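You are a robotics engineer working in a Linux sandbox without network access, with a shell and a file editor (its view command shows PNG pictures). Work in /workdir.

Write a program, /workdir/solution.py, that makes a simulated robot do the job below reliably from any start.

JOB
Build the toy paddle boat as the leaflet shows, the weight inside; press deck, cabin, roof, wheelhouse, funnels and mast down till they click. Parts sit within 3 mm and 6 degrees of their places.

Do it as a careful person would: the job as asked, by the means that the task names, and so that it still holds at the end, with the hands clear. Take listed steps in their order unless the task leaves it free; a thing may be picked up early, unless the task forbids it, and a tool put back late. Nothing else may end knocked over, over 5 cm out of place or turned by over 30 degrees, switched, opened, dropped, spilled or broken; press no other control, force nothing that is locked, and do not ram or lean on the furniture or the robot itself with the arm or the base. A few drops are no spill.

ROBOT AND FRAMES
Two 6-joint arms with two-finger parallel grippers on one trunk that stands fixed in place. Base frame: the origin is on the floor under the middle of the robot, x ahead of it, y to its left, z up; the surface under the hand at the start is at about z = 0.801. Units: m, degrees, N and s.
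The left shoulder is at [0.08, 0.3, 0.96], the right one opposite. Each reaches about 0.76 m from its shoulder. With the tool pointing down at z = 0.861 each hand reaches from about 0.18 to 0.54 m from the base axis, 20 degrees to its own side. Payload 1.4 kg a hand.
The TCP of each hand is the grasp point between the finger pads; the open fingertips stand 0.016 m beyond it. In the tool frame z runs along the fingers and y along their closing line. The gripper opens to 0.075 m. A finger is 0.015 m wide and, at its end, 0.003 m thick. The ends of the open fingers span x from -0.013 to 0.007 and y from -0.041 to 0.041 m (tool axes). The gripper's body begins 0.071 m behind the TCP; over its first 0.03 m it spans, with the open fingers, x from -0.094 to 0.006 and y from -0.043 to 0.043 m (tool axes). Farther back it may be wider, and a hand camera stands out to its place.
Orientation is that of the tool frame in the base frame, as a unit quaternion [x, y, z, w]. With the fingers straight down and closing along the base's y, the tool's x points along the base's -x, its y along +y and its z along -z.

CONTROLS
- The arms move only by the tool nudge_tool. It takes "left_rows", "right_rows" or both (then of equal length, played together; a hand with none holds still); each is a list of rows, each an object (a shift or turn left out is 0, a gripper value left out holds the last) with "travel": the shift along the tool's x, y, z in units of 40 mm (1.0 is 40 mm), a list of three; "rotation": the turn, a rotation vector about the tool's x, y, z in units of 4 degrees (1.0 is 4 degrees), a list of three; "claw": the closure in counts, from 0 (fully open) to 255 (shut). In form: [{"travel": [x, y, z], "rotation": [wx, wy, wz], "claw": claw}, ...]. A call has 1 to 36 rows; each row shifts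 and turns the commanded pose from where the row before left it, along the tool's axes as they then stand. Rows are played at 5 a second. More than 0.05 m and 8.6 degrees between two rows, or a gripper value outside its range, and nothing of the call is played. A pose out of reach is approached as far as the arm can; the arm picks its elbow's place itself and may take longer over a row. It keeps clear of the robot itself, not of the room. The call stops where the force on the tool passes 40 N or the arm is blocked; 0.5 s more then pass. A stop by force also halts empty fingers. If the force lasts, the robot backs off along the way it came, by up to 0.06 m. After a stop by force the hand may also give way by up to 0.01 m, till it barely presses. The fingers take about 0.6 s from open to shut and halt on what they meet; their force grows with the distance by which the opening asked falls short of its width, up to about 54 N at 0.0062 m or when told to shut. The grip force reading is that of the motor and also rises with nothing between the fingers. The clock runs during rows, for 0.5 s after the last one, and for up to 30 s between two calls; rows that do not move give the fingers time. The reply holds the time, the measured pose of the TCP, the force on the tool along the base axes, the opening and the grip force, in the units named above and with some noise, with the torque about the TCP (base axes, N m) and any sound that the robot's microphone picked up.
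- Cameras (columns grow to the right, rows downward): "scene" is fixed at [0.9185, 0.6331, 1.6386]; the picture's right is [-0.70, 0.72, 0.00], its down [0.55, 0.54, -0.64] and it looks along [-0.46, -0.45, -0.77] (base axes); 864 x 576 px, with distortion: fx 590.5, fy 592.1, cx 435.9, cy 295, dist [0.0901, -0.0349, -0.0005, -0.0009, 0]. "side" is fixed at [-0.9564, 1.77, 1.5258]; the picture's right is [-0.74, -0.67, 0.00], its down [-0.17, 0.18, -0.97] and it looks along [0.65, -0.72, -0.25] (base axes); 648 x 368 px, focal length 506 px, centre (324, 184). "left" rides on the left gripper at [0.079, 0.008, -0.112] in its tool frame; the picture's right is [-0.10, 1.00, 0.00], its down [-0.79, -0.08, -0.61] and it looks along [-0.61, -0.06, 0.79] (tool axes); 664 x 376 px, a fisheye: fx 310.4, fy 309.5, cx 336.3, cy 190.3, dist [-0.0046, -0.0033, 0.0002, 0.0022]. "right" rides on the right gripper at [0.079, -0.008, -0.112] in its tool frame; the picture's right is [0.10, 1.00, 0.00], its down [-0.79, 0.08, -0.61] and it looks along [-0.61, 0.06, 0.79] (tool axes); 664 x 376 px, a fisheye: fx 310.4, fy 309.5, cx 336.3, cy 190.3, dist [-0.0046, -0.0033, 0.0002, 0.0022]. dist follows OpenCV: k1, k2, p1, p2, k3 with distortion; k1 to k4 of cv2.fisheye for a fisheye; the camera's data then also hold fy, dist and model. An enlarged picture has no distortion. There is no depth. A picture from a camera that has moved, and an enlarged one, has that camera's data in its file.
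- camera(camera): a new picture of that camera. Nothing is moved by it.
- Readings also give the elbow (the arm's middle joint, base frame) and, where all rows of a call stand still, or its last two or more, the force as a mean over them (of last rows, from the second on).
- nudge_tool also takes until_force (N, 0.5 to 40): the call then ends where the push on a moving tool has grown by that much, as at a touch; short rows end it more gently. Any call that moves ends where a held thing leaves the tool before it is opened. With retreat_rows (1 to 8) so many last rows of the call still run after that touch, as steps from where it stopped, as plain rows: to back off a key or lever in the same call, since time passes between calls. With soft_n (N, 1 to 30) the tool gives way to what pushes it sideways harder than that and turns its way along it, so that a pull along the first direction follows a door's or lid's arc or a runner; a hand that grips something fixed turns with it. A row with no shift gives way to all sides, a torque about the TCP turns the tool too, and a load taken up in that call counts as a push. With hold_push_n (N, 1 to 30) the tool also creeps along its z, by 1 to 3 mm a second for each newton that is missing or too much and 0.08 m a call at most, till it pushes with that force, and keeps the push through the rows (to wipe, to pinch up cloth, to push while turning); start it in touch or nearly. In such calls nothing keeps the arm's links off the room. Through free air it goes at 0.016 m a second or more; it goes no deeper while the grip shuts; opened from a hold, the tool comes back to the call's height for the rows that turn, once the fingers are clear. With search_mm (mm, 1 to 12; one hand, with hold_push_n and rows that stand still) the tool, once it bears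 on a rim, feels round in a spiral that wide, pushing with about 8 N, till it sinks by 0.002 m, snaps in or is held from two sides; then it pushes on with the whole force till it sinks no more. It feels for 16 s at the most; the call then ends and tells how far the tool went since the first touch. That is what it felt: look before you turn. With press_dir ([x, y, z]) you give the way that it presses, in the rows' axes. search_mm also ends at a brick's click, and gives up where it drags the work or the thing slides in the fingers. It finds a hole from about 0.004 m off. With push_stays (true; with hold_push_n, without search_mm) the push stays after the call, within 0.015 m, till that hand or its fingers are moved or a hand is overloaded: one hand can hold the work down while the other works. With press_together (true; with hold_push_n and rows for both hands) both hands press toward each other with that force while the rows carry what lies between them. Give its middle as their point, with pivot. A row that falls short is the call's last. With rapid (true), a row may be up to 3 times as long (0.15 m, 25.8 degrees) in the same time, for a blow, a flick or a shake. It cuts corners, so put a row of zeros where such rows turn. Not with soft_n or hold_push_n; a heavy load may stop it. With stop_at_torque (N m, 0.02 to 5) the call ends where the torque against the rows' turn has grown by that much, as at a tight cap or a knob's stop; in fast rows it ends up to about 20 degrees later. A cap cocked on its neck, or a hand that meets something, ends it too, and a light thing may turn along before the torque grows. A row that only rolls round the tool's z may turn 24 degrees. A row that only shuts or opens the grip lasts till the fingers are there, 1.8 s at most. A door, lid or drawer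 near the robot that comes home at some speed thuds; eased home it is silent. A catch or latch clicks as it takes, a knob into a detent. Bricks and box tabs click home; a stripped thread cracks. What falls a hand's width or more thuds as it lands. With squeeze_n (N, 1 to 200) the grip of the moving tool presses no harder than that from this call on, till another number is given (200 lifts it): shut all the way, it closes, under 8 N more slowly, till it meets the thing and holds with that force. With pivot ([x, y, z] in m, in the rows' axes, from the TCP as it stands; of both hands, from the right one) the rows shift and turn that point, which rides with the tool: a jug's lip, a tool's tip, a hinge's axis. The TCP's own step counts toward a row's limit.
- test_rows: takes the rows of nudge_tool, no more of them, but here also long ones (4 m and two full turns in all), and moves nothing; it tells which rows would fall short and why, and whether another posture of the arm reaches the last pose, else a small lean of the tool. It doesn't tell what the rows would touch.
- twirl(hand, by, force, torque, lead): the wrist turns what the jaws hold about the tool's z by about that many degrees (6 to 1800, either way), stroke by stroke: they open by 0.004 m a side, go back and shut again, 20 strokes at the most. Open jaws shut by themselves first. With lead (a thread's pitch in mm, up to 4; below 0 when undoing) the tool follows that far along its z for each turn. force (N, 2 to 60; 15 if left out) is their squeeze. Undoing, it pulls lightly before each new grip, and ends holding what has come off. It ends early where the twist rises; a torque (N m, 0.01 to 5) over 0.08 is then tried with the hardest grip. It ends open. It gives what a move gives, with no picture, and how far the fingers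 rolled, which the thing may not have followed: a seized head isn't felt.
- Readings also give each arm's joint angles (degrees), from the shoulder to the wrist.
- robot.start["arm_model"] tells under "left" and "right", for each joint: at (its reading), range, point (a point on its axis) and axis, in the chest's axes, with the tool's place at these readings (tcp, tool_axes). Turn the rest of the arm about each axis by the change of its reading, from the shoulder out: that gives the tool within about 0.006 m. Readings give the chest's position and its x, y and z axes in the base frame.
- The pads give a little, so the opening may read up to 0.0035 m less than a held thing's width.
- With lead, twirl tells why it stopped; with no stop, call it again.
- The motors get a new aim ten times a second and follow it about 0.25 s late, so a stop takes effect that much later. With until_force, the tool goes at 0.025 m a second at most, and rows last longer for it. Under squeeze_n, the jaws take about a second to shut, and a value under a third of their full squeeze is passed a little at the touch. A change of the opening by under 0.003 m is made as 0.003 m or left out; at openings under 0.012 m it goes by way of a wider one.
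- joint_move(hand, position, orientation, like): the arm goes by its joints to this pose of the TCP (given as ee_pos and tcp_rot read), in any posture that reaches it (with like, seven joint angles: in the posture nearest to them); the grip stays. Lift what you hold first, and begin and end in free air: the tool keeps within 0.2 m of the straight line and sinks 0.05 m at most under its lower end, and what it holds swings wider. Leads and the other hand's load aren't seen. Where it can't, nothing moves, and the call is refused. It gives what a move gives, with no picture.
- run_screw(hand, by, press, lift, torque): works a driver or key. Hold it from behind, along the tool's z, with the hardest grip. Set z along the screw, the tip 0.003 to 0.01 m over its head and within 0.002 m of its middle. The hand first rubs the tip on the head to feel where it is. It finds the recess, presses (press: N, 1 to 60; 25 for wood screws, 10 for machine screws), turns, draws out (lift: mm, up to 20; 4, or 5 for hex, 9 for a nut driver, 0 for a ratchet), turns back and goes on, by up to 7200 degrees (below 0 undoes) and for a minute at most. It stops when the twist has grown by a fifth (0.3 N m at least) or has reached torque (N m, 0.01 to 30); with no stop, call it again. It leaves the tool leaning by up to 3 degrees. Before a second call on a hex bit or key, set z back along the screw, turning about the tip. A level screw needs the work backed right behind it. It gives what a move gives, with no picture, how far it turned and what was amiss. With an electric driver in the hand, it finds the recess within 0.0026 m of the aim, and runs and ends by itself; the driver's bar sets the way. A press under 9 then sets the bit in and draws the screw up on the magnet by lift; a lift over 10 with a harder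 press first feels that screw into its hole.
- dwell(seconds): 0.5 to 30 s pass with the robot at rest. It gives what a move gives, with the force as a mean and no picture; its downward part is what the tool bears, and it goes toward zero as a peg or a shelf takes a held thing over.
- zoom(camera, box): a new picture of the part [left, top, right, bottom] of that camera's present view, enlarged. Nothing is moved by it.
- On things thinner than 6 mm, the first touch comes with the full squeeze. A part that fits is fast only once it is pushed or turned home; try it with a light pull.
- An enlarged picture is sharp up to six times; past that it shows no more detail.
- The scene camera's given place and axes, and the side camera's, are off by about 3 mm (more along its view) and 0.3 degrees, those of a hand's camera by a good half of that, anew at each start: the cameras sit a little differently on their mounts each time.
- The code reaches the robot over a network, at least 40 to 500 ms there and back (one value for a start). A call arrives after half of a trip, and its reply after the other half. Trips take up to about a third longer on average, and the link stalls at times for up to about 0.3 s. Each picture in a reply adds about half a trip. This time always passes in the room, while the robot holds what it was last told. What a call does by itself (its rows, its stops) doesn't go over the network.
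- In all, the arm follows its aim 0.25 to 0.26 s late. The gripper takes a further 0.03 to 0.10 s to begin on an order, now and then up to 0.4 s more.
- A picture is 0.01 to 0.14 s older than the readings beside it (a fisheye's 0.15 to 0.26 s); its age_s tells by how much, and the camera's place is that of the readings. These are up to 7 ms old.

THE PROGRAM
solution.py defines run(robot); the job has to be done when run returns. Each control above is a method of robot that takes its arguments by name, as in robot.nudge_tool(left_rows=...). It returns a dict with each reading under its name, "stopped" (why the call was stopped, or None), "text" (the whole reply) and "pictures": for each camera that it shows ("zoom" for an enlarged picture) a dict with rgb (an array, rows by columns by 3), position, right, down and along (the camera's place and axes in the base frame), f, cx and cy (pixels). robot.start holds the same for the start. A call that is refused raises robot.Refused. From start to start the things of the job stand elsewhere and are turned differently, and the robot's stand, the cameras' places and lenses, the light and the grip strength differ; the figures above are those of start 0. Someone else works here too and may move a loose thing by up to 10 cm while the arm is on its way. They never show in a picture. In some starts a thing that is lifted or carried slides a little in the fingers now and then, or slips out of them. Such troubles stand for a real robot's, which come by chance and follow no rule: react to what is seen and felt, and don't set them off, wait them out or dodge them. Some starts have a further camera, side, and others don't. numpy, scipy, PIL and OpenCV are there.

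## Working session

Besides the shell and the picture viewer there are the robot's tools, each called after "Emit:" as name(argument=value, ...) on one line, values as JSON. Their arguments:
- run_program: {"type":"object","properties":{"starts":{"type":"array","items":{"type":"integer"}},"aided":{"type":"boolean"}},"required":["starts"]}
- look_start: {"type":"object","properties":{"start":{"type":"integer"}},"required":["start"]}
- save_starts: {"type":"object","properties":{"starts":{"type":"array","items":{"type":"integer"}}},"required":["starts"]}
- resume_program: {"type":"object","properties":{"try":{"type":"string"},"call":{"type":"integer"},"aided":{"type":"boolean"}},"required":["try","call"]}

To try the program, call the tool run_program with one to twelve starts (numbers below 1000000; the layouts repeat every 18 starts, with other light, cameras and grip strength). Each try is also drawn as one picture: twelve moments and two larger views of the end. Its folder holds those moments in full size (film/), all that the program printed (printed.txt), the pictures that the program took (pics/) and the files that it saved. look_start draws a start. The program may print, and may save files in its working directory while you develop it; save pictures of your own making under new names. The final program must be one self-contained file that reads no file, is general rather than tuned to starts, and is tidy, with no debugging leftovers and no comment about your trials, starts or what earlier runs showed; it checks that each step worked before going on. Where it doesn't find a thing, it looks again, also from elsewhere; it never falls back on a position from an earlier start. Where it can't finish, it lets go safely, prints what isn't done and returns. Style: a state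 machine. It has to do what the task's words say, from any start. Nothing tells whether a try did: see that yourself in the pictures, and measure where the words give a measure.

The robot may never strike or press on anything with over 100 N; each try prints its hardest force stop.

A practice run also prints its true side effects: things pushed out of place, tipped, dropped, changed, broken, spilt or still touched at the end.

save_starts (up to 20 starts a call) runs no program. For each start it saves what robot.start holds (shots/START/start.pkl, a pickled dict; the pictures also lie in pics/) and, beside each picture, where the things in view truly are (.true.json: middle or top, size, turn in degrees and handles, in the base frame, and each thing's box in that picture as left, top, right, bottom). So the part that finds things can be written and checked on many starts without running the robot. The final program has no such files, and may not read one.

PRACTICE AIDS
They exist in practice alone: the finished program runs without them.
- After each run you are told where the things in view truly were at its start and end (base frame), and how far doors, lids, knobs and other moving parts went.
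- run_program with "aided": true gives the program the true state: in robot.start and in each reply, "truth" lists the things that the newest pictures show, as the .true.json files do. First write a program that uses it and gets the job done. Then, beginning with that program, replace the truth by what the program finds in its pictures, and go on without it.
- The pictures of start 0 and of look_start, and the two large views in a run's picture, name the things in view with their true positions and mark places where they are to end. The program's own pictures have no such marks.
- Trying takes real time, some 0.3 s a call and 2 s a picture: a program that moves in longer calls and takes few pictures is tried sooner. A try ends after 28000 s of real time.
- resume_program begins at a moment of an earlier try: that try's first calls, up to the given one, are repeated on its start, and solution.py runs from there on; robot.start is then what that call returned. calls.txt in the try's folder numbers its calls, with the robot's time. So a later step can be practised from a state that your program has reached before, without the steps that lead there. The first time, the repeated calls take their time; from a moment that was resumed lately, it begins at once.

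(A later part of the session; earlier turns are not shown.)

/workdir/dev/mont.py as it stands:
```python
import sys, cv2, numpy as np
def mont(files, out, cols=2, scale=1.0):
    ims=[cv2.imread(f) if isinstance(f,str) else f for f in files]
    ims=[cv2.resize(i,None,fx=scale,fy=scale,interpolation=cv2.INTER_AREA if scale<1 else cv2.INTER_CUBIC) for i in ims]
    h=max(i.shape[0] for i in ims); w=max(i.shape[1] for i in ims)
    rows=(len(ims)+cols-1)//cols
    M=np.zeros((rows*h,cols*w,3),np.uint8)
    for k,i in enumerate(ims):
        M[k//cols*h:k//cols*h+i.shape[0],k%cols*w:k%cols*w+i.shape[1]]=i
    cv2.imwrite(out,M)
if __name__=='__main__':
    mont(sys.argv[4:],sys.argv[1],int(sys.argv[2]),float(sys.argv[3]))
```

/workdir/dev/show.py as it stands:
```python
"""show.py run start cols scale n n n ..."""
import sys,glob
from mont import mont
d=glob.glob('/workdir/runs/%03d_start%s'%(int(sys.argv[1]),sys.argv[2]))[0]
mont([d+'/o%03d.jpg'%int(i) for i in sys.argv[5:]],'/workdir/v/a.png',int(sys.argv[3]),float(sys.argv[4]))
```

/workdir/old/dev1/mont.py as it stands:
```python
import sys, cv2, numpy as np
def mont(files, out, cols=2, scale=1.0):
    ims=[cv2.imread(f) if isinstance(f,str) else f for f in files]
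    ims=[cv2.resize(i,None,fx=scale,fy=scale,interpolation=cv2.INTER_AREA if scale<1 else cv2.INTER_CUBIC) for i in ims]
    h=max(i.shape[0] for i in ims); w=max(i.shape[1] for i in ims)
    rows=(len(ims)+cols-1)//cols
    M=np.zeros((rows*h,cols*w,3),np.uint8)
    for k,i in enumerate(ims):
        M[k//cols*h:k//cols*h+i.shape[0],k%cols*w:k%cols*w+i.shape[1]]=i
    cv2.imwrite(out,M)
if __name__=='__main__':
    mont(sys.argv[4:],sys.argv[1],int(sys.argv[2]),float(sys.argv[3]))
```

Emit:
run_program(starts=[36,37,38,40,41,42,43,44,45,46,47,53], aided=true)

```text
start 36: the program ran to its end; ended at 722 s after 478 calls; force stops 0; side effects: none; picture: runs/022_start36/film.png
truly, at the start (base frame, m): boat hull middle [0.585, 0.085, 0.829], turned -88.0 degrees; metal weight middle [0.526, 0.256, 0.812], turned 23.0 degrees; paddle wheel middle [0.46, 0.157, 0.823], turned 20.0 degrees; green flag middle [0.414, 0.38, 0.81], turned -102.0 degrees; life ring middle [0.421, 0.017, 0.806], turned -149.0 degrees; boat deck middle [0.527, 0.455, 0.811], turned -60.0 degrees; boat cabin middle [0.509, -0.131, 0.818], turned 155.0 degrees; cabin roof middle [0.607, -0.282, 0.815], turned -87.0 degrees; boat wheelhouse middle [0.453, -0.046, 0.816], turned -53.0 degrees; orange funnel middle [0.547, -0.195, 0.811], turned 138.0 degrees; orange funnel middle [0.458, -0.365, 0.811], turned 21.0 degrees; boat mast middle [0.505, -0.347, 0.842], turned -87.0 degrees; dabber dish middle [0.716, -0.251, 0.884], slid to -0.0 (shut 0.0, open 0.004); polish remover dabber middle [0.716, -0.251, 0.835], turned -87.0 degrees; gel pot lid middle [0.722, -0.361, 0.82], turned -87.0 degrees; gel polish pot middle [0.722, -0.361, 0.804], turned -87.0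 degrees
truly, at the end (base frame, m): boat hull middle [0.443, 0.138, 0.829], turned -86.0 degrees; metal weight middle [0.444, 0.126, 0.836], turned 94.0 degrees; paddle wheel middle [0.437, 0.235, 0.839], turned 94.0 degrees; green flag middle [0.449, 0.052, 0.913], turned -83.0 degrees; life ring middle [0.439, 0.186, 0.847], turned -95.0 degrees; boat deck middle [0.444, 0.117, 0.847], turned -86.0 degrees; boat cabin middle [0.444, 0.126, 0.86], turned -86.0 degrees; cabin roof middle [0.444, 0.126, 0.883], turned -87.0 degrees; boat wheelhouse middle [0.445, 0.106, 0.897], turned 3.0 degrees; orange funnel middle [0.427, 0.15, 0.904], turned 159.0 degrees; orange funnel middle [0.457, 0.152, 0.904], turned 125.0 degrees; boat mast middle [0.448, 0.062, 0.883], turned 79.0 degrees; pacifier middle [0.674, 0.518, 0.816], turned -87.0 degrees; spare toothbrush head middle [0.674, 0.333, 0.831], turned -87.0 degrees
truly, parts that move: dabber dish slides from 0 (shut) to 4 (open) mm: -0 at the start, -0 to -0 on the way, -0 at the end; nail care drawer slides from 0 (shut) to 425 (open) mm: 0 at the start, 0 to 0 on the way, 0 at the end; makeup drawer slides from 0 (shut) to 425 (open) mm: 0 at the start, 0 to 0 on the way, 0 at the end
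The boat is built.

start 37: the program ran to its end; ended at 765 s after 469 calls; force stops 0; side effects: none; picture: runs/022_start37/film.png
truly, at the start (base frame, m): boat hull middle [0.462, -0.049, 0.835], turned -96.0 degrees; metal weight middle [0.531, -0.082, 0.819], turned 88.0 degrees; paddle wheel middle [0.461, 0.172, 0.83], turned -128.0 degrees; green flag middle [0.618, 0.191, 0.808], turned 3.0 degrees; life ring middle [0.377, -0.124, 0.813], turned 31.0 degrees; boat deck middle [0.516, 0.384, 0.816], turned 126.0 degrees; boat cabin middle [0.498, -0.216, 0.825], turned 22.0 degrees; cabin roof middle [0.353, -0.485, 0.818], turned 177.0 degrees; boat wheelhouse middle [0.365, -0.32, 0.823], turned -117.0 degrees; orange funnel middle [0.431, -0.373, 0.817], turned 76.0 degrees; orange funnel middle [0.563, -0.381, 0.809], turned -14.0 degrees; boat mast middle [0.377, -0.414, 0.848], turned -96.0 degrees; dabber dish middle [0.601, -0.353, 0.89], slid to -0.0 (shut 0.0, open 0.004); polish remover dabber middle [0.601, -0.353, 0.841], turned -96.0 degrees; gel pot lid middle [0.589, -0.462, 0.827], turned -96.0 degrees; gel polish pot middle [0.589, -0.462, 0.811], turned -96.0 degrees
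truly, at the end (base frame, m): boat hull middle [0.457, -0.05, 0.835], turned -96.0 degrees; metal weight middle [0.456, -0.062, 0.843], turned 84.0 degrees; paddle wheel middle [0.468, 0.047, 0.846], turned -96.0 degrees; green flag middle [0.448, -0.135, 0.919], turned -96.0 degrees; life ring middle [0.463, -0.002, 0.854], turned 75.0 degrees; boat deck middle [0.455, -0.071, 0.853], turned -96.0 degrees; boat cabin middle [0.456, -0.062, 0.866], turned 84.0 degrees; cabin roof middle [0.456, -0.062, 0.889], turned -96.0 degrees; boat wheelhouse middle [0.454, -0.082, 0.903], turned 175.0 degrees; orange funnel middle [0.473, -0.039, 0.91], turned -80.0 degrees; orange funnel middle [0.444, -0.036, 0.91], turned 56.0 degrees; boat mast middle [0.45, -0.126, 0.889], turned -94.0 degrees; dabber dish middle [0.601, -0.353, 0.89], slid to -0.0 (shut 0.0, open 0.004); gel pot lid middle [0.589, -0.462, 0.827], turned -96.0 degrees; first false fingernail middle [0.582, -0.53, 0.819], turned -96.0 degrees; second false fingernail middle [0.58, -0.546, 0.819], turned -96.0 degrees
truly, parts that move: dabber dish slides from 0 (shut) to 4 (open) mm: -0 at the start, -0 to -0 on the way, -0 at the end; nail care drawer slides from 0 (shut) to 425 (open) mm: 0 at the start, 0 to 0 on the way, 0 at the end; wax warmer dial turns from 0 (shut) to 140 (open) degrees: 0 at the start, 0 to 0 on the way, 0 at the end; makeup drawer slides from 0 (shut) to 425 (open) mm: 0 at the start, 0 to 0 on the way, 0 at the end
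Setback: something keeps the hand from the roof
Setback: there is no free way for the right arm
The boat is built.

start 38: the program ran to its end; ended at 680 s after 414 calls; force stops 0; side effects: none; picture: runs/022_start38/film.png
truly, at the start (base frame, m): boat hull middle [0.305, -0.184, 0.833], turned 104.0 degrees; metal weight middle [0.309, 0.282, 0.816], turned -29.0 degrees; paddle wheel middle [0.257, -0.014, 0.827], turned 136.0 degrees; green flag middle [0.455, 0.166, 0.806], turned -104.0 degrees; life ring middle [0.395, -0.178, 0.81], turned -87.0 degrees; boat deck middle [0.385, 0.146, 0.815], turned -86.0 degrees; boat cabin middle [0.456, -0.541, 0.822], turned -120.0 degrees; cabin roof middle [0.381, -0.443, 0.819], turned -177.0 degrees; boat wheelhouse middle [0.363, -0.555, 0.82], turned 80.0 degrees; orange funnel middle [0.477, -0.365, 0.814], turned 123.0 degrees; orange funnel middle [0.382, -0.345, 0.814], turned -105.0 degrees; boat mast middle [0.333, -0.51, 0.846], turned -86.0 degrees; pacifier middle [0.498, 0.373, 0.82], turned -87.0 degrees; tweezers middle [0.504, 0.264, 0.8], turned -7.0 degrees; spare toothbrush head middle [0.499, 0.188, 0.835], turned -87.0 degrees; spare toothbrush head middle [0.501, 0.158, 0.835], turned -87.0 degrees
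truly, at the end (base frame, m): boat hull middle [0.301, -0.185, 0.833], turned 104.0 degrees; metal weight middle [0.299, -0.174, 0.84], turned -76.0 degrees; paddle wheel middle [0.325, -0.28, 0.843], turned 104.0 degrees; green flag middle [0.28, -0.101, 0.917], turned 104.0 degrees; life ring middle [0.313, -0.233, 0.851], turned 6.0 degrees; boat deck middle [0.296, -0.164, 0.851], turned 105.0 degrees; boat cabin middle [0.298, -0.173, 0.863], turned 104.0 degrees; cabin roof middle [0.298, -0.173, 0.886], turned 105.0 degrees; boat wheelhouse middle [0.293, -0.154, 0.901], turned -166.0 degrees; orange funnel middle [0.319, -0.193, 0.908], turned 93.0 degrees; orange funnel middle [0.29, -0.201, 0.908], turned -108.0 degrees; boat mast middle [0.282, -0.111, 0.887], turned 94.0 degrees; dabber dish middle [0.544, -0.395, 0.887], slid to -0.0 (shut 0.0, open 0.004); polish remover dabber middle [0.544, -0.395, 0.839], turned -87.0 degrees; dental retainer middle [0.507, 0.466, 0.803], turned -67.0 degrees; pacifier middle [0.498, 0.373, 0.82], turned -87.0 degrees
truly, parts that move: dabber dish slides from 0 (shut) to 4 (open) mm: -0 at the start, -0 to -0 on the way, -0 at the end; makeup drawer slides from 0 (shut) to 425 (open) mm: 0 at the start, 0 to 0 on the way, 0 at the end; nail care drawer slides from 0 (shut) to 425 (open) mm: 0 at the start, 0 to 0 on the way, 0 at the end
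The boat is built.

start 40: the program ran to its end; ended at 617 s after 410 calls; force stops 0; side effects: none; picture: runs/022_start40/film.png
truly, at the start (base frame, m): boat hull middle [0.415, -0.04, 0.844], turned -88.0 degrees; metal weight middle [0.356, 0.322, 0.828], turned -172.0 degrees; paddle wheel middle [0.347, 0.182, 0.839], turned -83.0 degrees; green flag middle [0.304, 0.119, 0.825], turned -169.0 degrees; life ring middle [0.506, -0.082, 0.822], turned 93.0 degrees; boat deck middle [0.447, 0.187, 0.826], turned -83.0 degrees; boat cabin middle [0.486, -0.279, 0.834], turned 172.0 degrees; cabin roof middle [0.513, -0.434, 0.831], turned -140.0 degrees; boat wheelhouse middle [0.319, -0.058, 0.832], turned 75.0 degrees; orange funnel middle [0.388, -0.446, 0.826], turned 37.0 degrees; orange funnel middle [0.436, -0.504, 0.826], turned 11.0 degrees; boat mast middle [0.432, -0.471, 0.857], turned -83.0 degrees; tweezers middle [0.556, 0.295, 0.812], turned -3.0 degrees; spare toothbrush head middle [0.555, 0.219, 0.847], turned -83.0 degrees; pacifier middle [0.542, 0.404, 0.832], turned -83.0 degrees; spare toothbrush head middle [0.558, 0.189, 0.847], turned -83.0 degrees
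truly, at the end (base frame, m): boat hull middle [0.414, -0.038, 0.844], turned -89.0 degrees; metal weight middle [0.414, -0.051, 0.852], turned 91.0 degrees; paddle wheel middle [0.411, 0.06, 0.855], turned -89.0 degrees; green flag middle [0.416, -0.125, 0.929], turned -89.0 degrees; life ring middle [0.413, 0.011, 0.863], turned 114.0 degrees; boat deck middle [0.415, -0.059, 0.863], turned -89.0 degrees; boat cabin middle [0.414, -0.05, 0.875], turned -89.0 degrees; cabin roof middle [0.414, -0.05, 0.898], turned -88.0 degrees; boat wheelhouse middle [0.415, -0.07, 0.912], turned 91.0 degrees; orange funnel middle [0.398, -0.026, 0.919], turned 158.0 degrees; orange funnel middle [0.428, -0.025, 0.919], turned 157.0 degrees; boat mast middle [0.416, -0.114, 0.899], turned -97.0 degrees; pacifier middle [0.542, 0.404, 0.832], turned -83.0 degrees; dental retainer middle [0.545, 0.496, 0.814], turned -63.0 degrees; dabber dish middle [0.636, -0.361, 0.899], slid to -0.0 (shut 0.0, open 0.004); bangle middle [0.548, 0.606, 0.815], turned -83.0 degrees
truly, parts that move: dabber dish slides from 0 (shut) to 4 (open) mm: -0 at the start, -0 to -0 on the way, -0 at the end; nail care drawer slides from 0 (shut) to 425 (open) mm: 0 at the start, 0 to 0 on the way, 0 at the end; makeup drawer slides from 0 (shut) to 425 (open) mm: 0 at the start, 0 to 0 on the way, 0 at the end; wax warmer dial turns from 0 (shut) to 140 (open) degrees: 0 at the start, 0 to 0 on the way, 0 at the end
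The boat is built.

start 41: the program ran to its end; ended at 706 s after 457 calls; force stops 0; side effects: none; picture: runs/022_start41/film.png
truly, at the start (base frame, m): boat hull middle [0.347, -0.153, 0.844], turned -57.0 degrees; metal weight middle [0.321, 0.093, 0.827], turned 52.0 degrees; paddle wheel middle [0.327, 0.156, 0.838], turned -93.0 degrees; green flag middle [0.385, 0.278, 0.825], turned 51.0 degrees; life ring middle [0.396, 0.008, 0.821], turned -173.0 degrees; boat deck middle [0.426, 0.144, 0.826], turned -93.0 degrees; boat cabin middle [0.394, -0.352, 0.833], turned -48.0 degrees; cabin roof middle [0.362, -0.539, 0.83], turned -102.0 degrees; boat wheelhouse middle [0.31, 0.003, 0.831], turned -115.0 degrees; orange funnel middle [0.251, -0.435, 0.826], turned -70.0 degrees; orange funnel middle [0.263, -0.517, 0.826], turned 4.0 degrees; boat mast middle [0.298, -0.502, 0.857], turned -93.0 degrees; pacifier middle [0.558, 0.341, 0.831], turned -93.0 degrees; dabber dish middle [0.518, -0.428, 0.899], slid to -0.0 (shut 0.0, open 0.004); polish remover dabber middle [0.518, -0.428, 0.85], turned -93.0 degrees; tweezers middle [0.552, 0.232, 0.811], turned -13.0 degrees
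truly, at the end (base frame, m): boat hull middle [0.345, -0.155, 0.844], turned -57.0 degrees; metal weight middle [0.351, -0.165, 0.851], turned 123.0 degrees; paddle wheel middle [0.291, -0.073, 0.854], turned -57.0 degrees; green flag middle [0.392, -0.227, 0.928], turned -56.0 degrees; life ring middle [0.318, -0.114, 0.862], turned -169.0 degrees; boat deck middle [0.357, -0.172, 0.862], turned -57.0 degrees; boat cabin middle [0.352, -0.165, 0.875], turned 123.0 degrees; cabin roof middle [0.352, -0.165, 0.898], turned -57.0 degrees; boat wheelhouse middle [0.363, -0.182, 0.912], turned -57.0 degrees; orange funnel middle [0.325, -0.152, 0.919], turned -116.0 degrees; orange funnel middle [0.35, -0.136, 0.919], turned 169.0 degrees; boat mast middle [0.387, -0.218, 0.898], turned -54.0 degrees; dabber dish middle [0.518, -0.428, 0.899], slid to -0.0 (shut 0.0, open 0.004); polish remover dabber middle [0.518, -0.428, 0.85], turned -93.0 degrees; gel pot lid middle [0.512, -0.538, 0.835], turned -93.0 degrees; gel polish pot middle [0.512, -0.538, 0.819], turned -93.0 degrees
truly, parts that move: dabber dish slides from 0 (shut) to 4 (open) mm: -0 at the start, -0 to -0 on the way, -0 at the end; nail care drawer slides from 0 (shut) to 425 (open) mm: 0 at the start, 0 to 0 on the way, 0 at the end; makeup drawer slides from 0 (shut) to 425 (open) mm: 0 at the start, 0 to 0 on the way, 0 at the end
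Setback: there is no free way for the right arm
The boat is built.

start 42: the program ran to its end; ended at 1051 s after 601 calls; force stops 0; side effects: none; picture: runs/022_start42/film.png
truly, at the start (base frame, m): boat hull middle [0.446, -0.027, 0.843], turned -96.0 degrees; metal weight middle [0.39, 0.135, 0.826], turned 61.0 degrees; paddle wheel middle [0.429, 0.265, 0.837], turned -92.0 degrees; green flag middle [0.545, 0.092, 0.824], turned -23.0 degrees; life ring middle [0.361, 0.075, 0.82], turned -137.0 degrees; boat deck middle [0.527, 0.245, 0.825], turned -96.0 degrees; boat cabin middle [0.309, -0.409, 0.832], turned -98.0 degrees; cabin roof middle [0.38, -0.246, 0.829], turned -127.0 degrees; boat wheelhouse middle [0.36, -0.022, 0.83], turned -151.0 degrees; orange funnel middle [0.506, -0.083, 0.824], turned 132.0 degrees; orange funnel middle [0.542, -0.428, 0.816], turned -178.0 degrees; boat mast middle [0.36, -0.392, 0.856], turned -96.0 degrees; dabber dish middle [0.584, -0.331, 0.897], slid to -0.0 (shut 0.0, open 0.004); polish remover dabber middle [0.584, -0.331, 0.849], turned -96.0 degrees; gel pot lid middle [0.571, -0.441, 0.834], turned -96.0 degrees; gel polish pot middle [0.571, -0.441, 0.818], turned -96.0 degrees
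truly, at the end (base frame, m): boat hull middle [0.438, -0.031, 0.843], turned -95.0 degrees; metal weight middle [0.438, -0.043, 0.85], turned -94.0 degrees; paddle wheel middle [0.446, 0.067, 0.853], turned -94.0 degrees; green flag middle [0.431, -0.117, 0.927], turned -94.0 degrees; life ring middle [0.442, 0.017, 0.861], turned 32.0 degrees; boat deck middle [0.437, -0.052, 0.861], turned -95.0 degrees; boat cabin middle [0.437, -0.043, 0.873], turned 85.0 degrees; cabin roof middle [0.437, -0.043, 0.896], turned -94.0 degrees; boat wheelhouse middle [0.436, -0.063, 0.91], turned -95.0 degrees; orange funnel middle [0.454, -0.019, 0.917], turned 149.0 degrees; orange funnel middle [0.424, -0.017, 0.917], turned -112.0 degrees; boat mast middle [0.432, -0.107, 0.897], turned -101.0 degrees; dabber dish middle [0.584, -0.331, 0.897], slid to -0.0 (shut 0.0, open 0.004); gel pot lid middle [0.572, -0.441, 0.834], turned -96.0 degrees; first false fingernail middle [0.564, -0.508, 0.827], turned -96.0 degrees; second false fingernail middle [0.562, -0.524, 0.827], turned -96.0 degrees
truly, parts that move: dabber dish slides from 0 (shut) to 4 (open) mm: -0 at the start, -0 to -0 on the way, -0 at the end; nail care drawer slides from 0 (shut) to 425 (open) mm: 0 at the start, 0 to 0 on the way, 0 at the end
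Setback: the flag does not go onto its seat
Setback: the flag does not go onto its seat
Setback: the flag does not go onto its seat
The boat is built.

start 43: the program ran to its end; ended at 750 s after 455 calls; force stops 0; side effects: none; picture: runs/022_start43/film.png
truly, at the start (base frame, m): boat hull middle [0.545, -0.077, 0.844], turned -72.0 degrees; metal weight middle [0.423, -0.064, 0.828], turned -102.0 degrees; paddle wheel middle [0.413, 0.226, 0.839], turned -168.0 degrees; green flag middle [0.416, 0.326, 0.825], turned -99.0 degrees; life ring middle [0.421, 0.032, 0.822], turned -166.0 degrees; boat deck middle [0.532, 0.222, 0.826], turned -82.0 degrees; boat cabin middle [0.545, -0.251, 0.834], turned 4.0 degrees; cabin roof middle [0.582, -0.381, 0.831], turned -88.0 degrees; boat wheelhouse middle [0.432, -0.139, 0.832], turned -30.0 degrees; orange funnel middle [0.485, -0.342, 0.826], turned -69.0 degrees; orange funnel middle [0.54, -0.469, 0.826], turned 169.0 degrees; boat mast middle [0.479, -0.444, 0.857], turned -88.0 degrees; boat work board middle [0.508, -0.073, 0.817], turned -88.0 degrees; spare toothbrush head middle [0.666, 0.232, 0.847], turned -88.0 degrees; tweezers middle [0.674, 0.308, 0.812], turned -8.0 degrees; spare toothbrush head middle [0.667, 0.202, 0.847], turned -88.0 degrees
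truly, at the end (base frame, m): boat hull middle [0.519, -0.135, 0.844], turned -120.0 degrees; metal weight middle [0.513, -0.146, 0.852], turned -120.0 degrees; paddle wheel middle [0.568, -0.051, 0.855], turned -120.0 degrees; green flag middle [0.476, -0.21, 0.928], turned -120.0 degrees; life ring middle [0.543, -0.093, 0.863], turned 45.0 degrees; boat deck middle [0.509, -0.153, 0.862], turned -120.0 degrees; boat cabin middle [0.513, -0.146, 0.875], turned 60.0 degrees; cabin roof middle [0.513, -0.146, 0.898], turned -120.0 degrees; boat wheelhouse middle [0.503, -0.163, 0.912], turned -29.0 degrees; orange funnel middle [0.512, -0.116, 0.919], turned 150.0 degrees; orange funnel middle [0.539, -0.131, 0.919], turned -107.0 degrees; boat mast middle [0.482, -0.201, 0.898], turned -120.0 degrees; dabber dish middle [0.692, -0.352, 0.899], slid to -0.0 (shut 0.0, open 0.004); pacifier middle [0.67, 0.417, 0.832], turned -88.0 degrees; gel pot lid middle [0.696, -0.462, 0.836], turned -88.0 degrees; dental retainer middle [0.682, 0.509, 0.814], turned -68.0 degrees
truly, parts that move: dabber dish slides from 0 (shut) to 4 (open) mm: -0 at the start, -0 to -0 on the way, -0 at the end; nail care drawer slides from 0 (shut) to 425 (open) mm: 0 at the start, 0 to 0 on the way, 0 at the end; wax warmer dial turns from 0 (shut) to 140 (open) degrees: 0 at the start, 0 to 0 on the way, 0 at the end; makeup drawer slides from 0 (shut) to 425 (open) mm: 0 at the start, 0 to 0 on the way, 0 at the end; roller set switch turns from -11 (shut) to 11 (open) degrees: -11 at the start, -11 to -11 on the way, -11 at the end
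The boat is built.

start 44: the program ran to its end; ended at 934 s after 554 calls; force stops 0; side effects: none; picture: runs/022_start44/film.png
truly, at the start (base frame, m): boat hull middle [0.543, -0.086, 0.843], turned 80.0 degrees; metal weight middle [0.496, 0.072, 0.826], turned -11.0 degrees; paddle wheel middle [0.43, 0.001, 0.837], turned -154.0 degrees; green flag middle [0.513, 0.345, 0.824], turned 17.0 degrees; life ring middle [0.489, 0.272, 0.82], turned 28.0 degrees; boat deck middle [0.598, 0.276, 0.825], turned -87.0 degrees; boat cabin middle [0.574, -0.258, 0.832], turned -93.0 degrees; cabin roof middle [0.555, -0.447, 0.829], turned 115.0 degrees; boat wheelhouse middle [0.47, -0.496, 0.83], turned -66.0 degrees; orange funnel middle [0.415, -0.295, 0.824], turned 83.0 degrees; orange funnel middle [0.421, -0.125, 0.824], turned -23.0 degrees; boat mast middle [0.46, -0.438, 0.856], turned -93.0 degrees; boat work board middle [0.517, -0.071, 0.816], turned -93.0 degrees; dabber dish middle [0.68, -0.363, 0.897], slid to -0.0 (shut 0.0, open 0.004); polish remover dabber middle [0.68, -0.363, 0.849], turned -93.0 degrees; spare toothbrush head middle [0.697, 0.221, 0.845], turned -93.0 degrees
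truly, at the end (base frame, m): boat hull middle [0.509, -0.158, 0.843], turned 58.0 degrees; metal weight middle [0.515, -0.147, 0.85], turned 58.0 degrees; paddle wheel middle [0.456, -0.24, 0.853], turned -122.0 degrees; green flag middle [0.555, -0.085, 0.927], turned 58.0 degrees; life ring middle [0.483, -0.199, 0.861], turned 35.0 degrees; boat deck middle [0.52, -0.14, 0.861], turned 58.0 degrees; boat cabin middle [0.515, -0.148, 0.873], turned -123.0 degrees; cabin roof middle [0.515, -0.148, 0.896], turned 58.0 degrees; boat wheelhouse middle [0.526, -0.131, 0.91], turned -32.0 degrees; orange funnel middle [0.515, -0.177, 0.917], turned -128.0 degrees; orange funnel middle [0.489, -0.161, 0.917], turned 134.0 degrees; boat mast middle [0.549, -0.094, 0.897], turned -107.0 degrees; dabber dish middle [0.68, -0.363, 0.897], slid to -0.0 (shut 0.0, open 0.004); gel pot lid middle [0.675, -0.473, 0.834], turned -93.0 degrees; polish remover dabber middle [0.68, -0.363, 0.849], turned -93.0 degrees; first false fingernail middle [0.672, -0.541, 0.827], turned -93.0 degrees
truly, parts that move: dabber dish slides from 0 (shut) to 4 (open) mm: -0 at the start, -0 to -0 on the way, -0 at the end; nail care drawer slides from 0 (shut) to 425 (open) mm: 0 at the start, 0 to 0 on the way, 0 at the end; makeup drawer slides from 0 (shut) to 425 (open) mm: 0 at the start, 0 to 0 on the way, 0 at the end
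Setback: the funnel does not go onto its seat
The boat is built.

start 45: the program ran to its end; ended at 872 s after 464 calls; force stops 0; side effects: none; picture: runs/022_start45/film.png
truly, at the start (base frame, m): boat hull middle [0.494, -0.173, 0.827], turned -95.0 degrees; metal weight middle [0.436, -0.035, 0.811], turned -79.0 degrees; paddle wheel middle [0.545, 0.265, 0.818], turned 168.0 degrees; green flag middle [0.473, 0.054, 0.808], turned -54.0 degrees; life ring middle [0.418, 0.178, 0.805], turned -141.0 degrees; boat deck middle [0.57, 0.1, 0.809], turned -95.0 degrees; boat cabin middle [0.521, -0.325, 0.817], turned -10.0 degrees; cabin roof middle [0.546, -0.461, 0.814], turned -96.0 degrees; boat wheelhouse middle [0.419, -0.462, 0.815], turned 146.0 degrees; orange funnel middle [0.477, -0.561, 0.809], turned 164.0 degrees; orange funnel middle [0.473, -0.38, 0.809], turned -14.0 degrees; boat mast middle [0.414, -0.539, 0.84], turned -95.0 degrees; boat work board middle [0.489, -0.175, 0.8], turned -95.0 degrees; dabber dish middle [0.637, -0.475, 0.882], slid to -0.0 (shut 0.0, open 0.004); polish remover dabber middle [0.637, -0.475, 0.833], turned -95.0 degrees; boat leaflet middle [0.707, -0.195, 0.925], turned -95.0 degrees
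truly, at the end (base frame, m): boat hull middle [0.492, -0.174, 0.827], turned -95.0 degrees; metal weight middle [0.49, -0.186, 0.835], turned 85.0 degrees; paddle wheel middle [0.499, -0.076, 0.838], turned 85.0 degrees; green flag middle [0.483, -0.26, 0.911], turned -97.0 degrees; life ring middle [0.496, -0.125, 0.846], turned -103.0 degrees; boat deck middle [0.49, -0.195, 0.845], turned -95.0 degrees; boat cabin middle [0.491, -0.186, 0.858], turned 85.0 degrees; cabin roof middle [0.491, -0.186, 0.881], turned -95.0 degrees; boat wheelhouse middle [0.489, -0.206, 0.895], turned 84.0 degrees; orange funnel middle [0.478, -0.16, 0.902], turned 152.0 degrees; orange funnel middle [0.508, -0.163, 0.902], turned 128.0 degrees; boat mast middle [0.485, -0.25, 0.881], turned -92.0 degrees; dabber dish middle [0.637, -0.475, 0.882], slid to -0.0 (shut 0.0, open 0.004); polish remover dabber middle [0.637, -0.475, 0.833], turned -95.0 degrees; gel pot lid middle [0.626, -0.584, 0.819], turned -95.0 degrees; gel polish pot middle [0.626, -0.584, 0.803], turned -95.0 degrees
truly, parts that move: dabber dish slides from 0 (shut) to 4 (open) mm: -0 at the start, -0 to -0 on the way, -0 at the end; nail care drawer slides from 0 (shut) to 425 (open) mm: 0 at the start, 0 to 0 on the way, 0 at the end; makeup drawer slides from 0 (shut) to 425 (open) mm: 0 at the start, 0 to 0 on the way, 0 at the end
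Setback: the life ring does not go onto its seat
The boat is built.

start 46: the program ran to its end; ended at 652 s after 388 calls; force stops 0; side effects: none; picture: runs/022_start46/film.png
truly, at the start (base frame, m): boat hull middle [0.366, -0.069, 0.837], turned -107.0 degrees; metal weight middle [0.355, 0.223, 0.821], turned 150.0 degrees; paddle wheel middle [0.29, 0.301, 0.832], turned 151.0 degrees; green flag middle [0.339, 0.335, 0.807], turned -167.0 degrees; life ring middle [0.476, -0.094, 0.815], turned 15.0 degrees; boat deck middle [0.437, 0.177, 0.819], turned -87.0 degrees; boat cabin middle [0.453, -0.303, 0.827], turned -133.0 degrees; cabin roof middle [0.478, -0.434, 0.824], turned 137.0 degrees; boat wheelhouse middle [0.499, -0.519, 0.825], turned -74.0 degrees; orange funnel middle [0.47, -0.051, 0.819], turned 105.0 degrees; orange funnel middle [0.357, -0.243, 0.819], turned -166.0 degrees; boat mast middle [0.372, -0.477, 0.85], turned -87.0 degrees; tweezers middle [0.554, 0.277, 0.805], turned -7.0 degrees; spare toothbrush head middle [0.547, 0.201, 0.84], turned -87.0 degrees; pacifier middle [0.549, 0.387, 0.825], turned -87.0 degrees; dabber dish middle [0.584, -0.382, 0.892], slid to -0.0 (shut 0.0, open 0.004)
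truly, at the end (base frame, m): boat hull middle [0.365, -0.071, 0.837], turned -106.0 degrees; metal weight middle [0.361, -0.083, 0.845], turned -106.0 degrees; paddle wheel middle [0.391, 0.023, 0.848], turned 74.0 degrees; green flag middle [0.34, -0.154, 0.922], turned -107.0 degrees; life ring middle [0.379, -0.024, 0.856], turned -129.0 degrees; boat deck middle [0.359, -0.092, 0.856], turned -106.0 degrees; boat cabin middle [0.361, -0.083, 0.868], turned -107.0 degrees; cabin roof middle [0.361, -0.083, 0.891], turned -106.0 degrees; boat wheelhouse middle [0.356, -0.102, 0.905], turned -106.0 degrees; orange funnel middle [0.354, -0.055, 0.912], turned 134.0 degrees; orange funnel middle [0.383, -0.063, 0.912], turned 158.0 degrees; boat mast middle [0.343, -0.144, 0.892], turned -26.0 degrees; dabber dish middle [0.584, -0.382, 0.892], slid to -0.0 (shut 0.0, open 0.004); pacifier middle [0.549, 0.387, 0.825], turned -87.0 degrees; dental retainer middle [0.559, 0.479, 0.807], turned -67.0 degrees; polish remover dabber middle [0.584, -0.382, 0.843], turned -87.0 degrees
truly, parts that move: dabber dish slides from 0 (shut) to 4 (open) mm: -0 at the start, -0 to -0 on the way, -0 at the end; nail care drawer slides from 0 (shut) to 425 (open) mm: 0 at the start, 0 to 0 on the way, 0 at the end; roller set switch turns from -11 (shut) to 11 (open) degrees: -11 at the start, -11 to -11 on the way, -11 at the end; makeup drawer slides from 0 (shut) to 425 (open) mm: 0 at the start, 0 to 0 on the way, 0 at the end
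The boat is built.

start 47: the program ran to its end; ended at 732 s after 458 calls; force stops 0; side effects: none; picture: runs/022_start47/film.png
truly, at the start (base frame, m): boat hull middle [0.473, -0.093, 0.827], turned -92.0 degrees; metal weight middle [0.436, 0.317, 0.811], turned -155.0 degrees; paddle wheel middle [0.428, 0.128, 0.821], turned -91.0 degrees; green flag middle [0.371, 0.074, 0.808], turned -84.0 degrees; life ring middle [0.394, -0.005, 0.805], turned 53.0 degrees; boat deck middle [0.53, 0.185, 0.809], turned -92.0 degrees; boat cabin middle [0.497, -0.402, 0.817], turned -92.0 degrees; cabin roof middle [0.396, -0.363, 0.814], turned -78.0 degrees; boat wheelhouse middle [0.468, -0.246, 0.815], turned -25.0 degrees; orange funnel middle [0.46, -0.541, 0.805], turned 94.0 degrees; orange funnel middle [0.566, -0.172, 0.809], turned -63.0 degrees; boat mast middle [0.418, -0.463, 0.84], turned -92.0 degrees; boat work board middle [0.467, -0.094, 0.8], turned -92.0 degrees; spare toothbrush head middle [0.641, 0.201, 0.83], turned -92.0 degrees; spare toothbrush head middle [0.641, 0.171, 0.83], turned -92.0 degrees; tweezers middle [0.653, 0.276, 0.795], turned -12.0 degrees
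truly, at the end (base frame, m): boat hull middle [0.465, -0.093, 0.827], turned -91.0 degrees; metal weight middle [0.465, -0.105, 0.835], turned 89.0 degrees; paddle wheel middle [0.467, 0.004, 0.838], turned -91.0 degrees; green flag middle [0.463, -0.18, 0.911], turned -91.0 degrees; life ring middle [0.466, -0.045, 0.846], turned -147.0 degrees; boat deck middle [0.465, -0.114, 0.845], turned -91.0 degrees; boat cabin middle [0.465, -0.105, 0.858], turned -91.0 degrees; cabin roof middle [0.465, -0.105, 0.881], turned -91.0 degrees; boat wheelhouse middle [0.464, -0.125, 0.895], turned 89.0 degrees; orange funnel middle [0.45, -0.08, 0.902], turned -25.0 degrees; orange funnel middle [0.48, -0.081, 0.902], turned 142.0 degrees; boat mast middle [0.463, -0.169, 0.881], turned -84.0 degrees; dabber dish middle [0.636, -0.384, 0.882], slid to -0.0 (shut 0.0, open 0.004); polish remover dabber middle [0.636, -0.384, 0.833], turned -92.0 degrees; gel pot lid middle [0.633, -0.494, 0.819], turned -92.0 degrees; gel polish pot middle [0.633, -0.494, 0.803], turned -92.0 degrees
truly, parts that move: dabber dish slides from 0 (shut) to 4 (open) mm: -0 at the start, -0 to -0 on the way, -0 at the end; nail care drawer slides from 0 (shut) to 425 (open) mm: 0 at the start, 0 to 0 on the way, 0 at the end
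The boat is built.

start 53: the program ran to its end; ended at 534 s after 233 calls; force stops 0; side effects: none; picture: runs/022_start53/film.png
truly, at the start (base frame, m): boat hull middle [0.435, -0.136, 0.843], turned -112.0 degrees; metal weight middle [0.504, 0.317, 0.817], turned -172.0 degrees; paddle wheel middle [0.424, 0.239, 0.837], turned -110.0 degrees; green flag middle [0.376, 0.181, 0.824], turned -97.0 degrees; life ring middle [0.541, -0.107, 0.82], turned -96.0 degrees; boat deck middle [0.542, 0.137, 0.825], turned -96.0 degrees; boat cabin middle [0.443, -0.385, 0.832], turned -77.0 degrees; cabin roof middle [0.464, -0.526, 0.829], turned 92.0 degrees; boat wheelhouse middle [0.361, -0.421, 0.83], turned 141.0 degrees; orange funnel middle [0.344, -0.278, 0.825], turned 105.0 degrees; orange funnel middle [0.565, -0.527, 0.817], turned 131.0 degrees; boat mast middle [0.378, -0.5, 0.856], turned -96.0 degrees; pacifier middle [0.684, 0.327, 0.83], turned -96.0 degrees; tweezers middle [0.672, 0.218, 0.81], turned -16.0 degrees; spare toothbrush head middle [0.654, 0.144, 0.845], turned -96.0 degrees; makeup drawer middle [0.609, 0.263, 0.666], slid to 0.0 (shut 0.0, open 0.425)
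truly, at the end (base frame, m): boat hull middle [0.433, -0.135, 0.843], turned -113.0 degrees; metal weight middle [0.4, 0.023, 0.825], turned -66.0 degrees; paddle wheel middle [0.425, 0.241, 0.837], turned -110.0 degrees; green flag middle [0.376, 0.181, 0.824], turned -97.0 degrees; life ring middle [0.541, -0.107, 0.82], turned -96.0 degrees; boat deck middle [0.542, 0.137, 0.825], turned -96.0 degrees; boat cabin middle [0.476, -0.312, 0.832], turned -77.0 degrees; cabin roof middle [0.465, -0.526, 0.829], turned 92.0 degrees; boat wheelhouse middle [0.361, -0.421, 0.83], turned 141.0 degrees; orange funnel middle [0.343, -0.278, 0.825], turned 147.0 degrees; orange funnel middle [0.565, -0.527, 0.817], turned 131.0 degrees; boat mast middle [0.378, -0.5, 0.856], turned -96.0 degrees; dabber dish middle [0.602, -0.439, 0.898], slid to -0.0 (shut 0.0, open 0.004); polish remover dabber middle [0.602, -0.439, 0.849], turned -96.0 degrees; gel pot lid middle [0.59, -0.548, 0.834], turned -96.0 degrees; gel polish pot middle [0.59, -0.548, 0.818], turned -96.0 degrees
truly, parts that move: makeup drawer slides from 0 (shut) to 425 (open) mm: 0 at the start, 0 to 0 on the way, 0 at the end; dabber dish slides from 0 (shut) to 4 (open) mm: -0 at the start, -0 to -0 on the way, -0 at the end; wax warmer dial turns from 0 (shut) to 140 (open) degrees: 0 at the start, 0 to 0 on the way, 0 at the end; nail care drawer slides from 0 (shut) to 425 (open) mm: 0 at the start, 0 to 0 on the way, 0 at the end
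Setback: the weight does not go onto its seat
Setback: the weight does not go onto its seat
Not done: the weight is not on its seat; the deck is not on its seat; the life ring is not on its seat; the paddle wheel is not on its seat; the cabin is not on its seat; the roof is not on its seat; the wheelhouse is not on its seat; the funnel is not on its seat; the funnel is not on its seat; the mast is not on its seat; the flag is not on its seat.
```

```bash
cd /workdir; dev/lg 22 53 "SURVEY" " move | aim |opening|CHOOSE|travel|mount|stir" | sed -E 's/look.*(weight [0-9./]+).*/\1/; s/look .*/look/' | cut -c1-140 | head -120
```

```text
 0 c0 p0 SURVEY None
 4 c3 p1 look
 10 c6 p2 look
 10 c8 p4 look
 10 c8 p4 spot hull ('0.89', ([-25.9, -13.6, 0.1]), ([-0., 0., 1.]))
 10 c8 p4 spot deck ('0.76', ([ 56 , 291.9, 0.1]), ([ 0., -0., 1.]))
 10 c8 p4 spot roof ('0.75', ([ 48.4, -387.5, -0 ]), ([0., 0., 1.]))
 10 c8 p4 spot wheel ('0.78', ([-74.3, 371.3, 21.6]), ([0.9, 0.4, 0 ]))
 10 c8 p4 spot cabin ('0.63', ([ 12.4, -249.8, 0.1]), ([-0., -0., 1.]))
 17 c10 p5 look
 21 c12 p6 look
 27 c14 p7 look
 31 c16 p8 look
 31 c16 p8 spot wheelho ('0.74', ([ -66., -294., -0.]), ([-0., -0., 1.]))
 31 c16 p8 spot funnel ('0.70', ([-107 , -133.7, 8.9]), ([ 1 , -0.3, 0 ]))
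 31 c16 p8 spot funnel ('0.54', ([ 136.1, -393.5, 1.1]), ([ 1 , -0.3, 0 ]))
 31 c16 p8 spot ring ('0.50', ([79.5, 38.6, 0 ]), ([0., 0., 1.]))
 31 c16 p8 spot mast ('0.90', ([ -40.4, -370.4, 0.2]), ([-0., -0., 1.]))
 31 c16 p8 spot flag ('0.83', ([-115.1, 316.9, 0 ]), ([0., 0., 1.]))
 31 c16 p8 spot weight ('0.26', ([ -19.9, -103.7, 0 ]), ([-0 , 0.7, 0.7]))
 31 c16 p8 spot funnel ('0.53', ([ 136.2, -393.5, 1.1]), ([ 1 , -0.3, 0 ]))
 31 c16 p8 spot ring ('0.51', ([79.5, 38.6, 0.1]), ([-0., -0., 1.]))
 31 c16 p8 spot weight ('0.30', ([ 130.2, -178.7, 3.6]), ([ 0.2, -0.3, 0.9]))
 46 c18 p9 look
 46 c18 p9 spot funnel ('0.50', ([ 135.8, -394 , 0.9]), ([ 1 , -0.3, 0 ]))
 51 c20 p10 look
 51 c20 p10 spot ring ('0.78', ([78.8, 36.8, -0 ]), ([ 0., -0., 1.]))
 58 c22 p11 look
 58 c22 p11 spot weight ('0.29', ([ 1.6, -78.5, -0 ]), ([ 0., -0., 1.]))
 58 c22 p11 SEARCH weight
 65 c24 p12 look
 65 c24 p12 spot weight ('0.29', ([ 152.8, -207.1, -8 ]), ([ 0., -0., 1.]))
 65 c24 p12 spot weight ('0.29', ([ 152.9, -207.2, -8 ]), ([ 0., -0., 1.]))
 74 c26 p13 look
 74 c26 p13 spot weight ('0.27', ([134.3, -65.6, 14 ]), ([-0.1, 0.9, -0.3]))
 78 c28 p14 look
 78 c28 p14 spot weight ('0.26', ([-36.6, -89.1, 9.9]), ([-0.1, 1 , -0.1]))
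 78 c28 p14 spot weight ('0.33', ([-143.3, 6.3, -0.7]), ([0.1, 0.1, 1 ]))
 87 c30 p15 look
 87 c30 p15 spot weight ('0.25', ([121.2, 21.6, 12.1]), ([ 0.3, -0.8, 0.6]))
 94 c32 p16 look
 94 c32 p16 spot weight ('0.46', ([ -6 , 469.4, 2 ]), ([-0., 1., 0.]))
 94 c32 p16 spot weight ('0.46', ([ -6 , 469.4, 2 ]), ([-0., 1., 0.]))
 104 c34 p17 look
 104 c34 p17 spot weight ('0.28', ([32.1, 3.9, -0 ]), ([0., 0., 1.]))
 108 c36 p18 look
 108 c36 p18 spot weight ('0.28', ([30.6, 8.1, 3.3]), ([-0.5, -0.2, 0.9]))
 108 c36 p18 spot weight ('0.30', ([30 , 4.9, 5 ]), ([-0.4, -0.2, 0.9]))
 119 c39 p19 look
 119 c39 p19 spot weight ('0.24', ([-23.9, -99.9, 0 ]), ([-0., -0., 1.]))
 126 c41 p20 look
 126 c41 p20 spot weight ('0.24', ([ 18.6, -291.3, -0 ]), ([-0., -0., 1.]))
 126 c41 p20 spot weight ('0.24', ([ 15.8, -286.7, -0 ]), ([-0., -0., 1.]))
 132 c43 p20 amiss [('cabin', (0.03))]
 132 c43 p20 amiss [('cabin', (0.03))]
 132 c43 p21 look
 132 c43 p21 spot weight ('0.23', ([ -25 , -100.6, 0 ]), ([-0., -0., 1.]))
 132 c43 p21 spot weight ('0.21', ([ -3.8, -84.4, -0 ]), ([ 0., -0., 1.]))
 132 c43 p21 spot cabin ('0.58', ([ 38.1, -173.8, -0.5]), ([ 0., -0., 1.]))
 132 c43 p21 spot weight ('0.23', ([ 15.7, -52.3, -0 ]), ([-0., 0., 1.]))
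 132 c43 p21 SEARCH weight
 144 c45 p22 look
 144 c45 p22 spot weight ('0.26', ([112.8, -93.2, 21.9]), ([ 0.1, 0.7, -0.7]))
 144 c45 p22 spot weight ('0.36', ([132.3, -93 , 17.3]), ([-0.2, 0.7, -0.7]))
 152 c47 p23 look
 152 c47 p23 spot weight ('0.43', ([27.7, -1.9, 0 ]), ([-0., -0., 1.]))
 152 c47 p23 PLAN weight right cost 6.6 width 40 to hull [0.8 0.9] [47 56.]
 152 c47 p23 FETCH weight
 161 c50 p24 weight 0.70/27
 165 c53 p25 look
 165 c53 p25 spot weight ('0.20', ([88.4, 38.2, 7.8]), ([-0.1, 1 , 0.2]))
 165 c53 p25 MOVED [-8.4 3.3 -0.2 0 0.1 -0.6]
 167 c54 p25 SEARCH weight
 172 c56 p26 look
 172 c56 p26 spot weight ('0.35', ([29.6, 2.7, -0.4]), ([-0.3, 0 , 1 ]))
 172 c56 p26 spot weight ('0.32', ([ 17.4, -26.1, -0.4]), ([0.3, 0.2, 0.9]))
 178 c58 p27 look
 178 c58 p27 spot weight ('0.37', ([-133.9, 271.7, -7.9]), ([ 0., -0., 1.]))
 183 c60 p28 look
 183 c60 p28 spot weight ('0.36', ([-133.9, 271.4, -8 ]), ([ 0., -0., 1.]))
 183 c60 p28 spot weight ('0.37', ([-133.9, 272.2, -8 ]), ([ 0., -0., 1.]))
 189 c62 p29 look
 189 c62 p29 spot weight ('0.31', ([-133.9, -280.5, -8.1]), ([ 0., -0., 1.]))
 197 c64 p30 look
 197 c64 p30 spot weight ('0.27', ([ 129.2, -191.2, 5 ]), ([ 0.1, -0.3, 0.9]))
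 197 c64 p30 spot weight ('0.26', ([-19.4, -96.6, -0 ]), ([0., 0., 1.]))
 203 c66 p31 look
 203 c66 p31 spot weight ('0.24', ([ 127.4, -192.4, 1.4]), ([ 0 , -0.2, 1 ]))
 209 c68 p32 look
 209 c68 p32 spot weight ('0.24', ([ -2.7, -80.9, -0 ]), ([ 0., -0., 1.]))
 209 c68 p32 spot weight ('0.24', ([145.6, 203.5, -1.7]), ([ 0.5, -0.4, 0.8]))
 220 c70 p33 look
 220 c70 p33 spot weight ('0.25', ([ 130.2, -195.7, 3.1]), ([ 0.1, -0.3, 0.9]))
 226 c72 p34 look
 226 c72 p34 spot weight ('0.42', ([ -2.6, 456 , -8 ]), ([-0., -0., 1.]))
 226 c72 p34 spot weight ('0.42', ([ -2.6, 456 , -7.9]), ([-0., -0., 1.]))
 235 c74 p35 look
 235 c74 p35 spot weight ('0.28', ([ 22.9, -17.8, 0.4]), ([-0.4, -0.1, 0.9]))
 235 c74 p35 spot weight ('0.30', ([ 19 , -37.9, 0 ]), ([-0., 0., 1.]))
 235 c74 p35 spot weight ('0.28', ([ 19 , -37.4, 0 ]), ([ 0., -0., 1.]))
 235 c74 p35 SEARCH weight
 246 c76 p36 look
 246 c76 p36 spot weight ('0.37', ([ -5.1, 466.5, 2 ]), ([-0., 1., 0.]))
 246 c76 p36 spot weight ('0.38', ([ -5.1, 466.5, 2 ]), ([-0., 1., 0.]))
 255 c78 p37 look
 255 c78 p37 spot weight ('0.35', ([127.9, 118.5, 3.7]), ([-0.6, -0.4, 0.6]))
 260 c80 p38 look
 260 c80 p38 spot weight ('0.32', ([-130.6, 479.3, -2.2]), ([-0 , 0.4, 0.9]))
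 260 c80 p38 spot weight ('0.30', ([-131.1, 487.7, -2.9]), ([0.3, 0.4, 0.9]))
 269 c82 p39 look
 269 c82 p39 spot weight ('0.25', ([135.4, 66.5, 10 ]), ([ 0., 1., -0.]))
 277 c84 p40 look
 277 c84 p40 spot weight ('0.26', ([129.9, 58.6, 3.5]), ([-0.4, -0.3, 0.9]))
 277 c84 p40 spot weight ('0.27', ([129.6, 49.2, -3.6]), ([-0.4, -0.2, 0.9]))
 288 c86 p41 look
 288 c86 p41 spot weight ('0.21', ([-141.9, 77.1, -8 ]), ([-0., 0., 1.]))
 294 c88 p42 look
 294 c88 p42 spot weight ('0.34', ([-133.9, -267.9, -8 ]), ([-0., -0., 1.]))
 294 c88 p42 spot weight ('0.32', ([ -27.8, -102 , -0 ]), ([0., 0., 1.]))
 300 c90 p43 look
```

```bash
cd /workdir; dev/lg 22 53 "c90 p43" " move | aim |opening|CHOOSE|travel|mount|stir|AGAIN" | sed -E 's/look.*(weight [0-9./]+).*/\1/' | grep -v " look " | cut -c1-120 | tail -52 | head -40; cd dev; python show.py 22 53 3 0.65 6 16 17 23 24 25 34 35 36
```

```text
 339 c114 p52 above [ 0.6 0.4 4.5 0.2 -0.2 -0 ]
 353 c121 p54 weight 0.48/292
 353 c121 p54 in hand [-0.8 -0.1 -2.9 0.8 1.8 -0.6]
 357 c125 p56 weight 0.54/292
 361 c129 p58 weight 0.58/295
 361 c129 p58 above [-0.5 0.4 2 -0.1 0.1 -0.1]
 374 c136 p60 weight 0.49/290
 374 c136 p60 in hand [-0.7 -0.2 -3 1.1 1.8 -0.8]
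 378 c140 p62 weight 0.53/291
 382 c144 p64 weight 0.56/292
 382 c144 p64 above [ 0.4 -0.1 3.5 -0.3 0.1 0.1]
 396 c149 p64 SETBACK the weight does not go onto its seat
 396 c149 p64 RECOVER weight
 398 c151 p64 PLAN weight left cost 8.2 width 40 to hull [31.6 32.4] [39.7 56.2]
 398 c151 p64 FIT weight
 402 c155 p66 weight 0.47/292
 402 c155 p66 in hand [-0.2 -0 -0.2 0.1 -0.4 0 ]
 406 c159 p68 weight 0.53/290
 409 c163 p70 weight 0.57/289
 409 c163 p70 above [-0.6 1.3 1 -0.4 0.3 -0.1]
 422 c170 p72 weight 0.46/292
 422 c170 p72 in hand [-0.2 -0.1 -0.2 0.1 -0.2 0.1]
 427 c174 p74 weight 0.54/293
 430 c178 p76 weight 0.57/292
 430 c178 p76 above [-0.8 -0.5 2.4 0.2 0.1 0.1]
 444 c185 p78 weight 0.51/288
 444 c185 p78 in hand [-0.1 0 -0.6 -0 -0.1 0.4]
 448 c189 p80 weight 0.55/292
 451 c193 p82 weight 0.55/294
 451 c193 p82 above [-0.4 -0.2 5.3 -0 -0.2 0.1]
 465 c198 p82 SETBACK the weight does not go onto its seat
 465 c198 p82 RECOVER weight
 468 c200 p82 PLAN weight left cost 8.8 width 40 to board [31.3 32.2] [39.7 56.2]
 468 c200 p82 SET_DOWN weight
 473 c202 p83 weight 0.56/173
 481 c208 p84 weight 0.50/163
 481 c208 p84 PLAN weight right cost 4.6 width 20 to hull [2.3 0.8] [36 36.]
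 481 c208 p84 FETCH weight
 492 c212 p85 weight 0.50/187
 492 c212 p85 spot weight ('0.54', ([-64.3, 131.9, 9.9]), ([-0., 1., 0.]))
```

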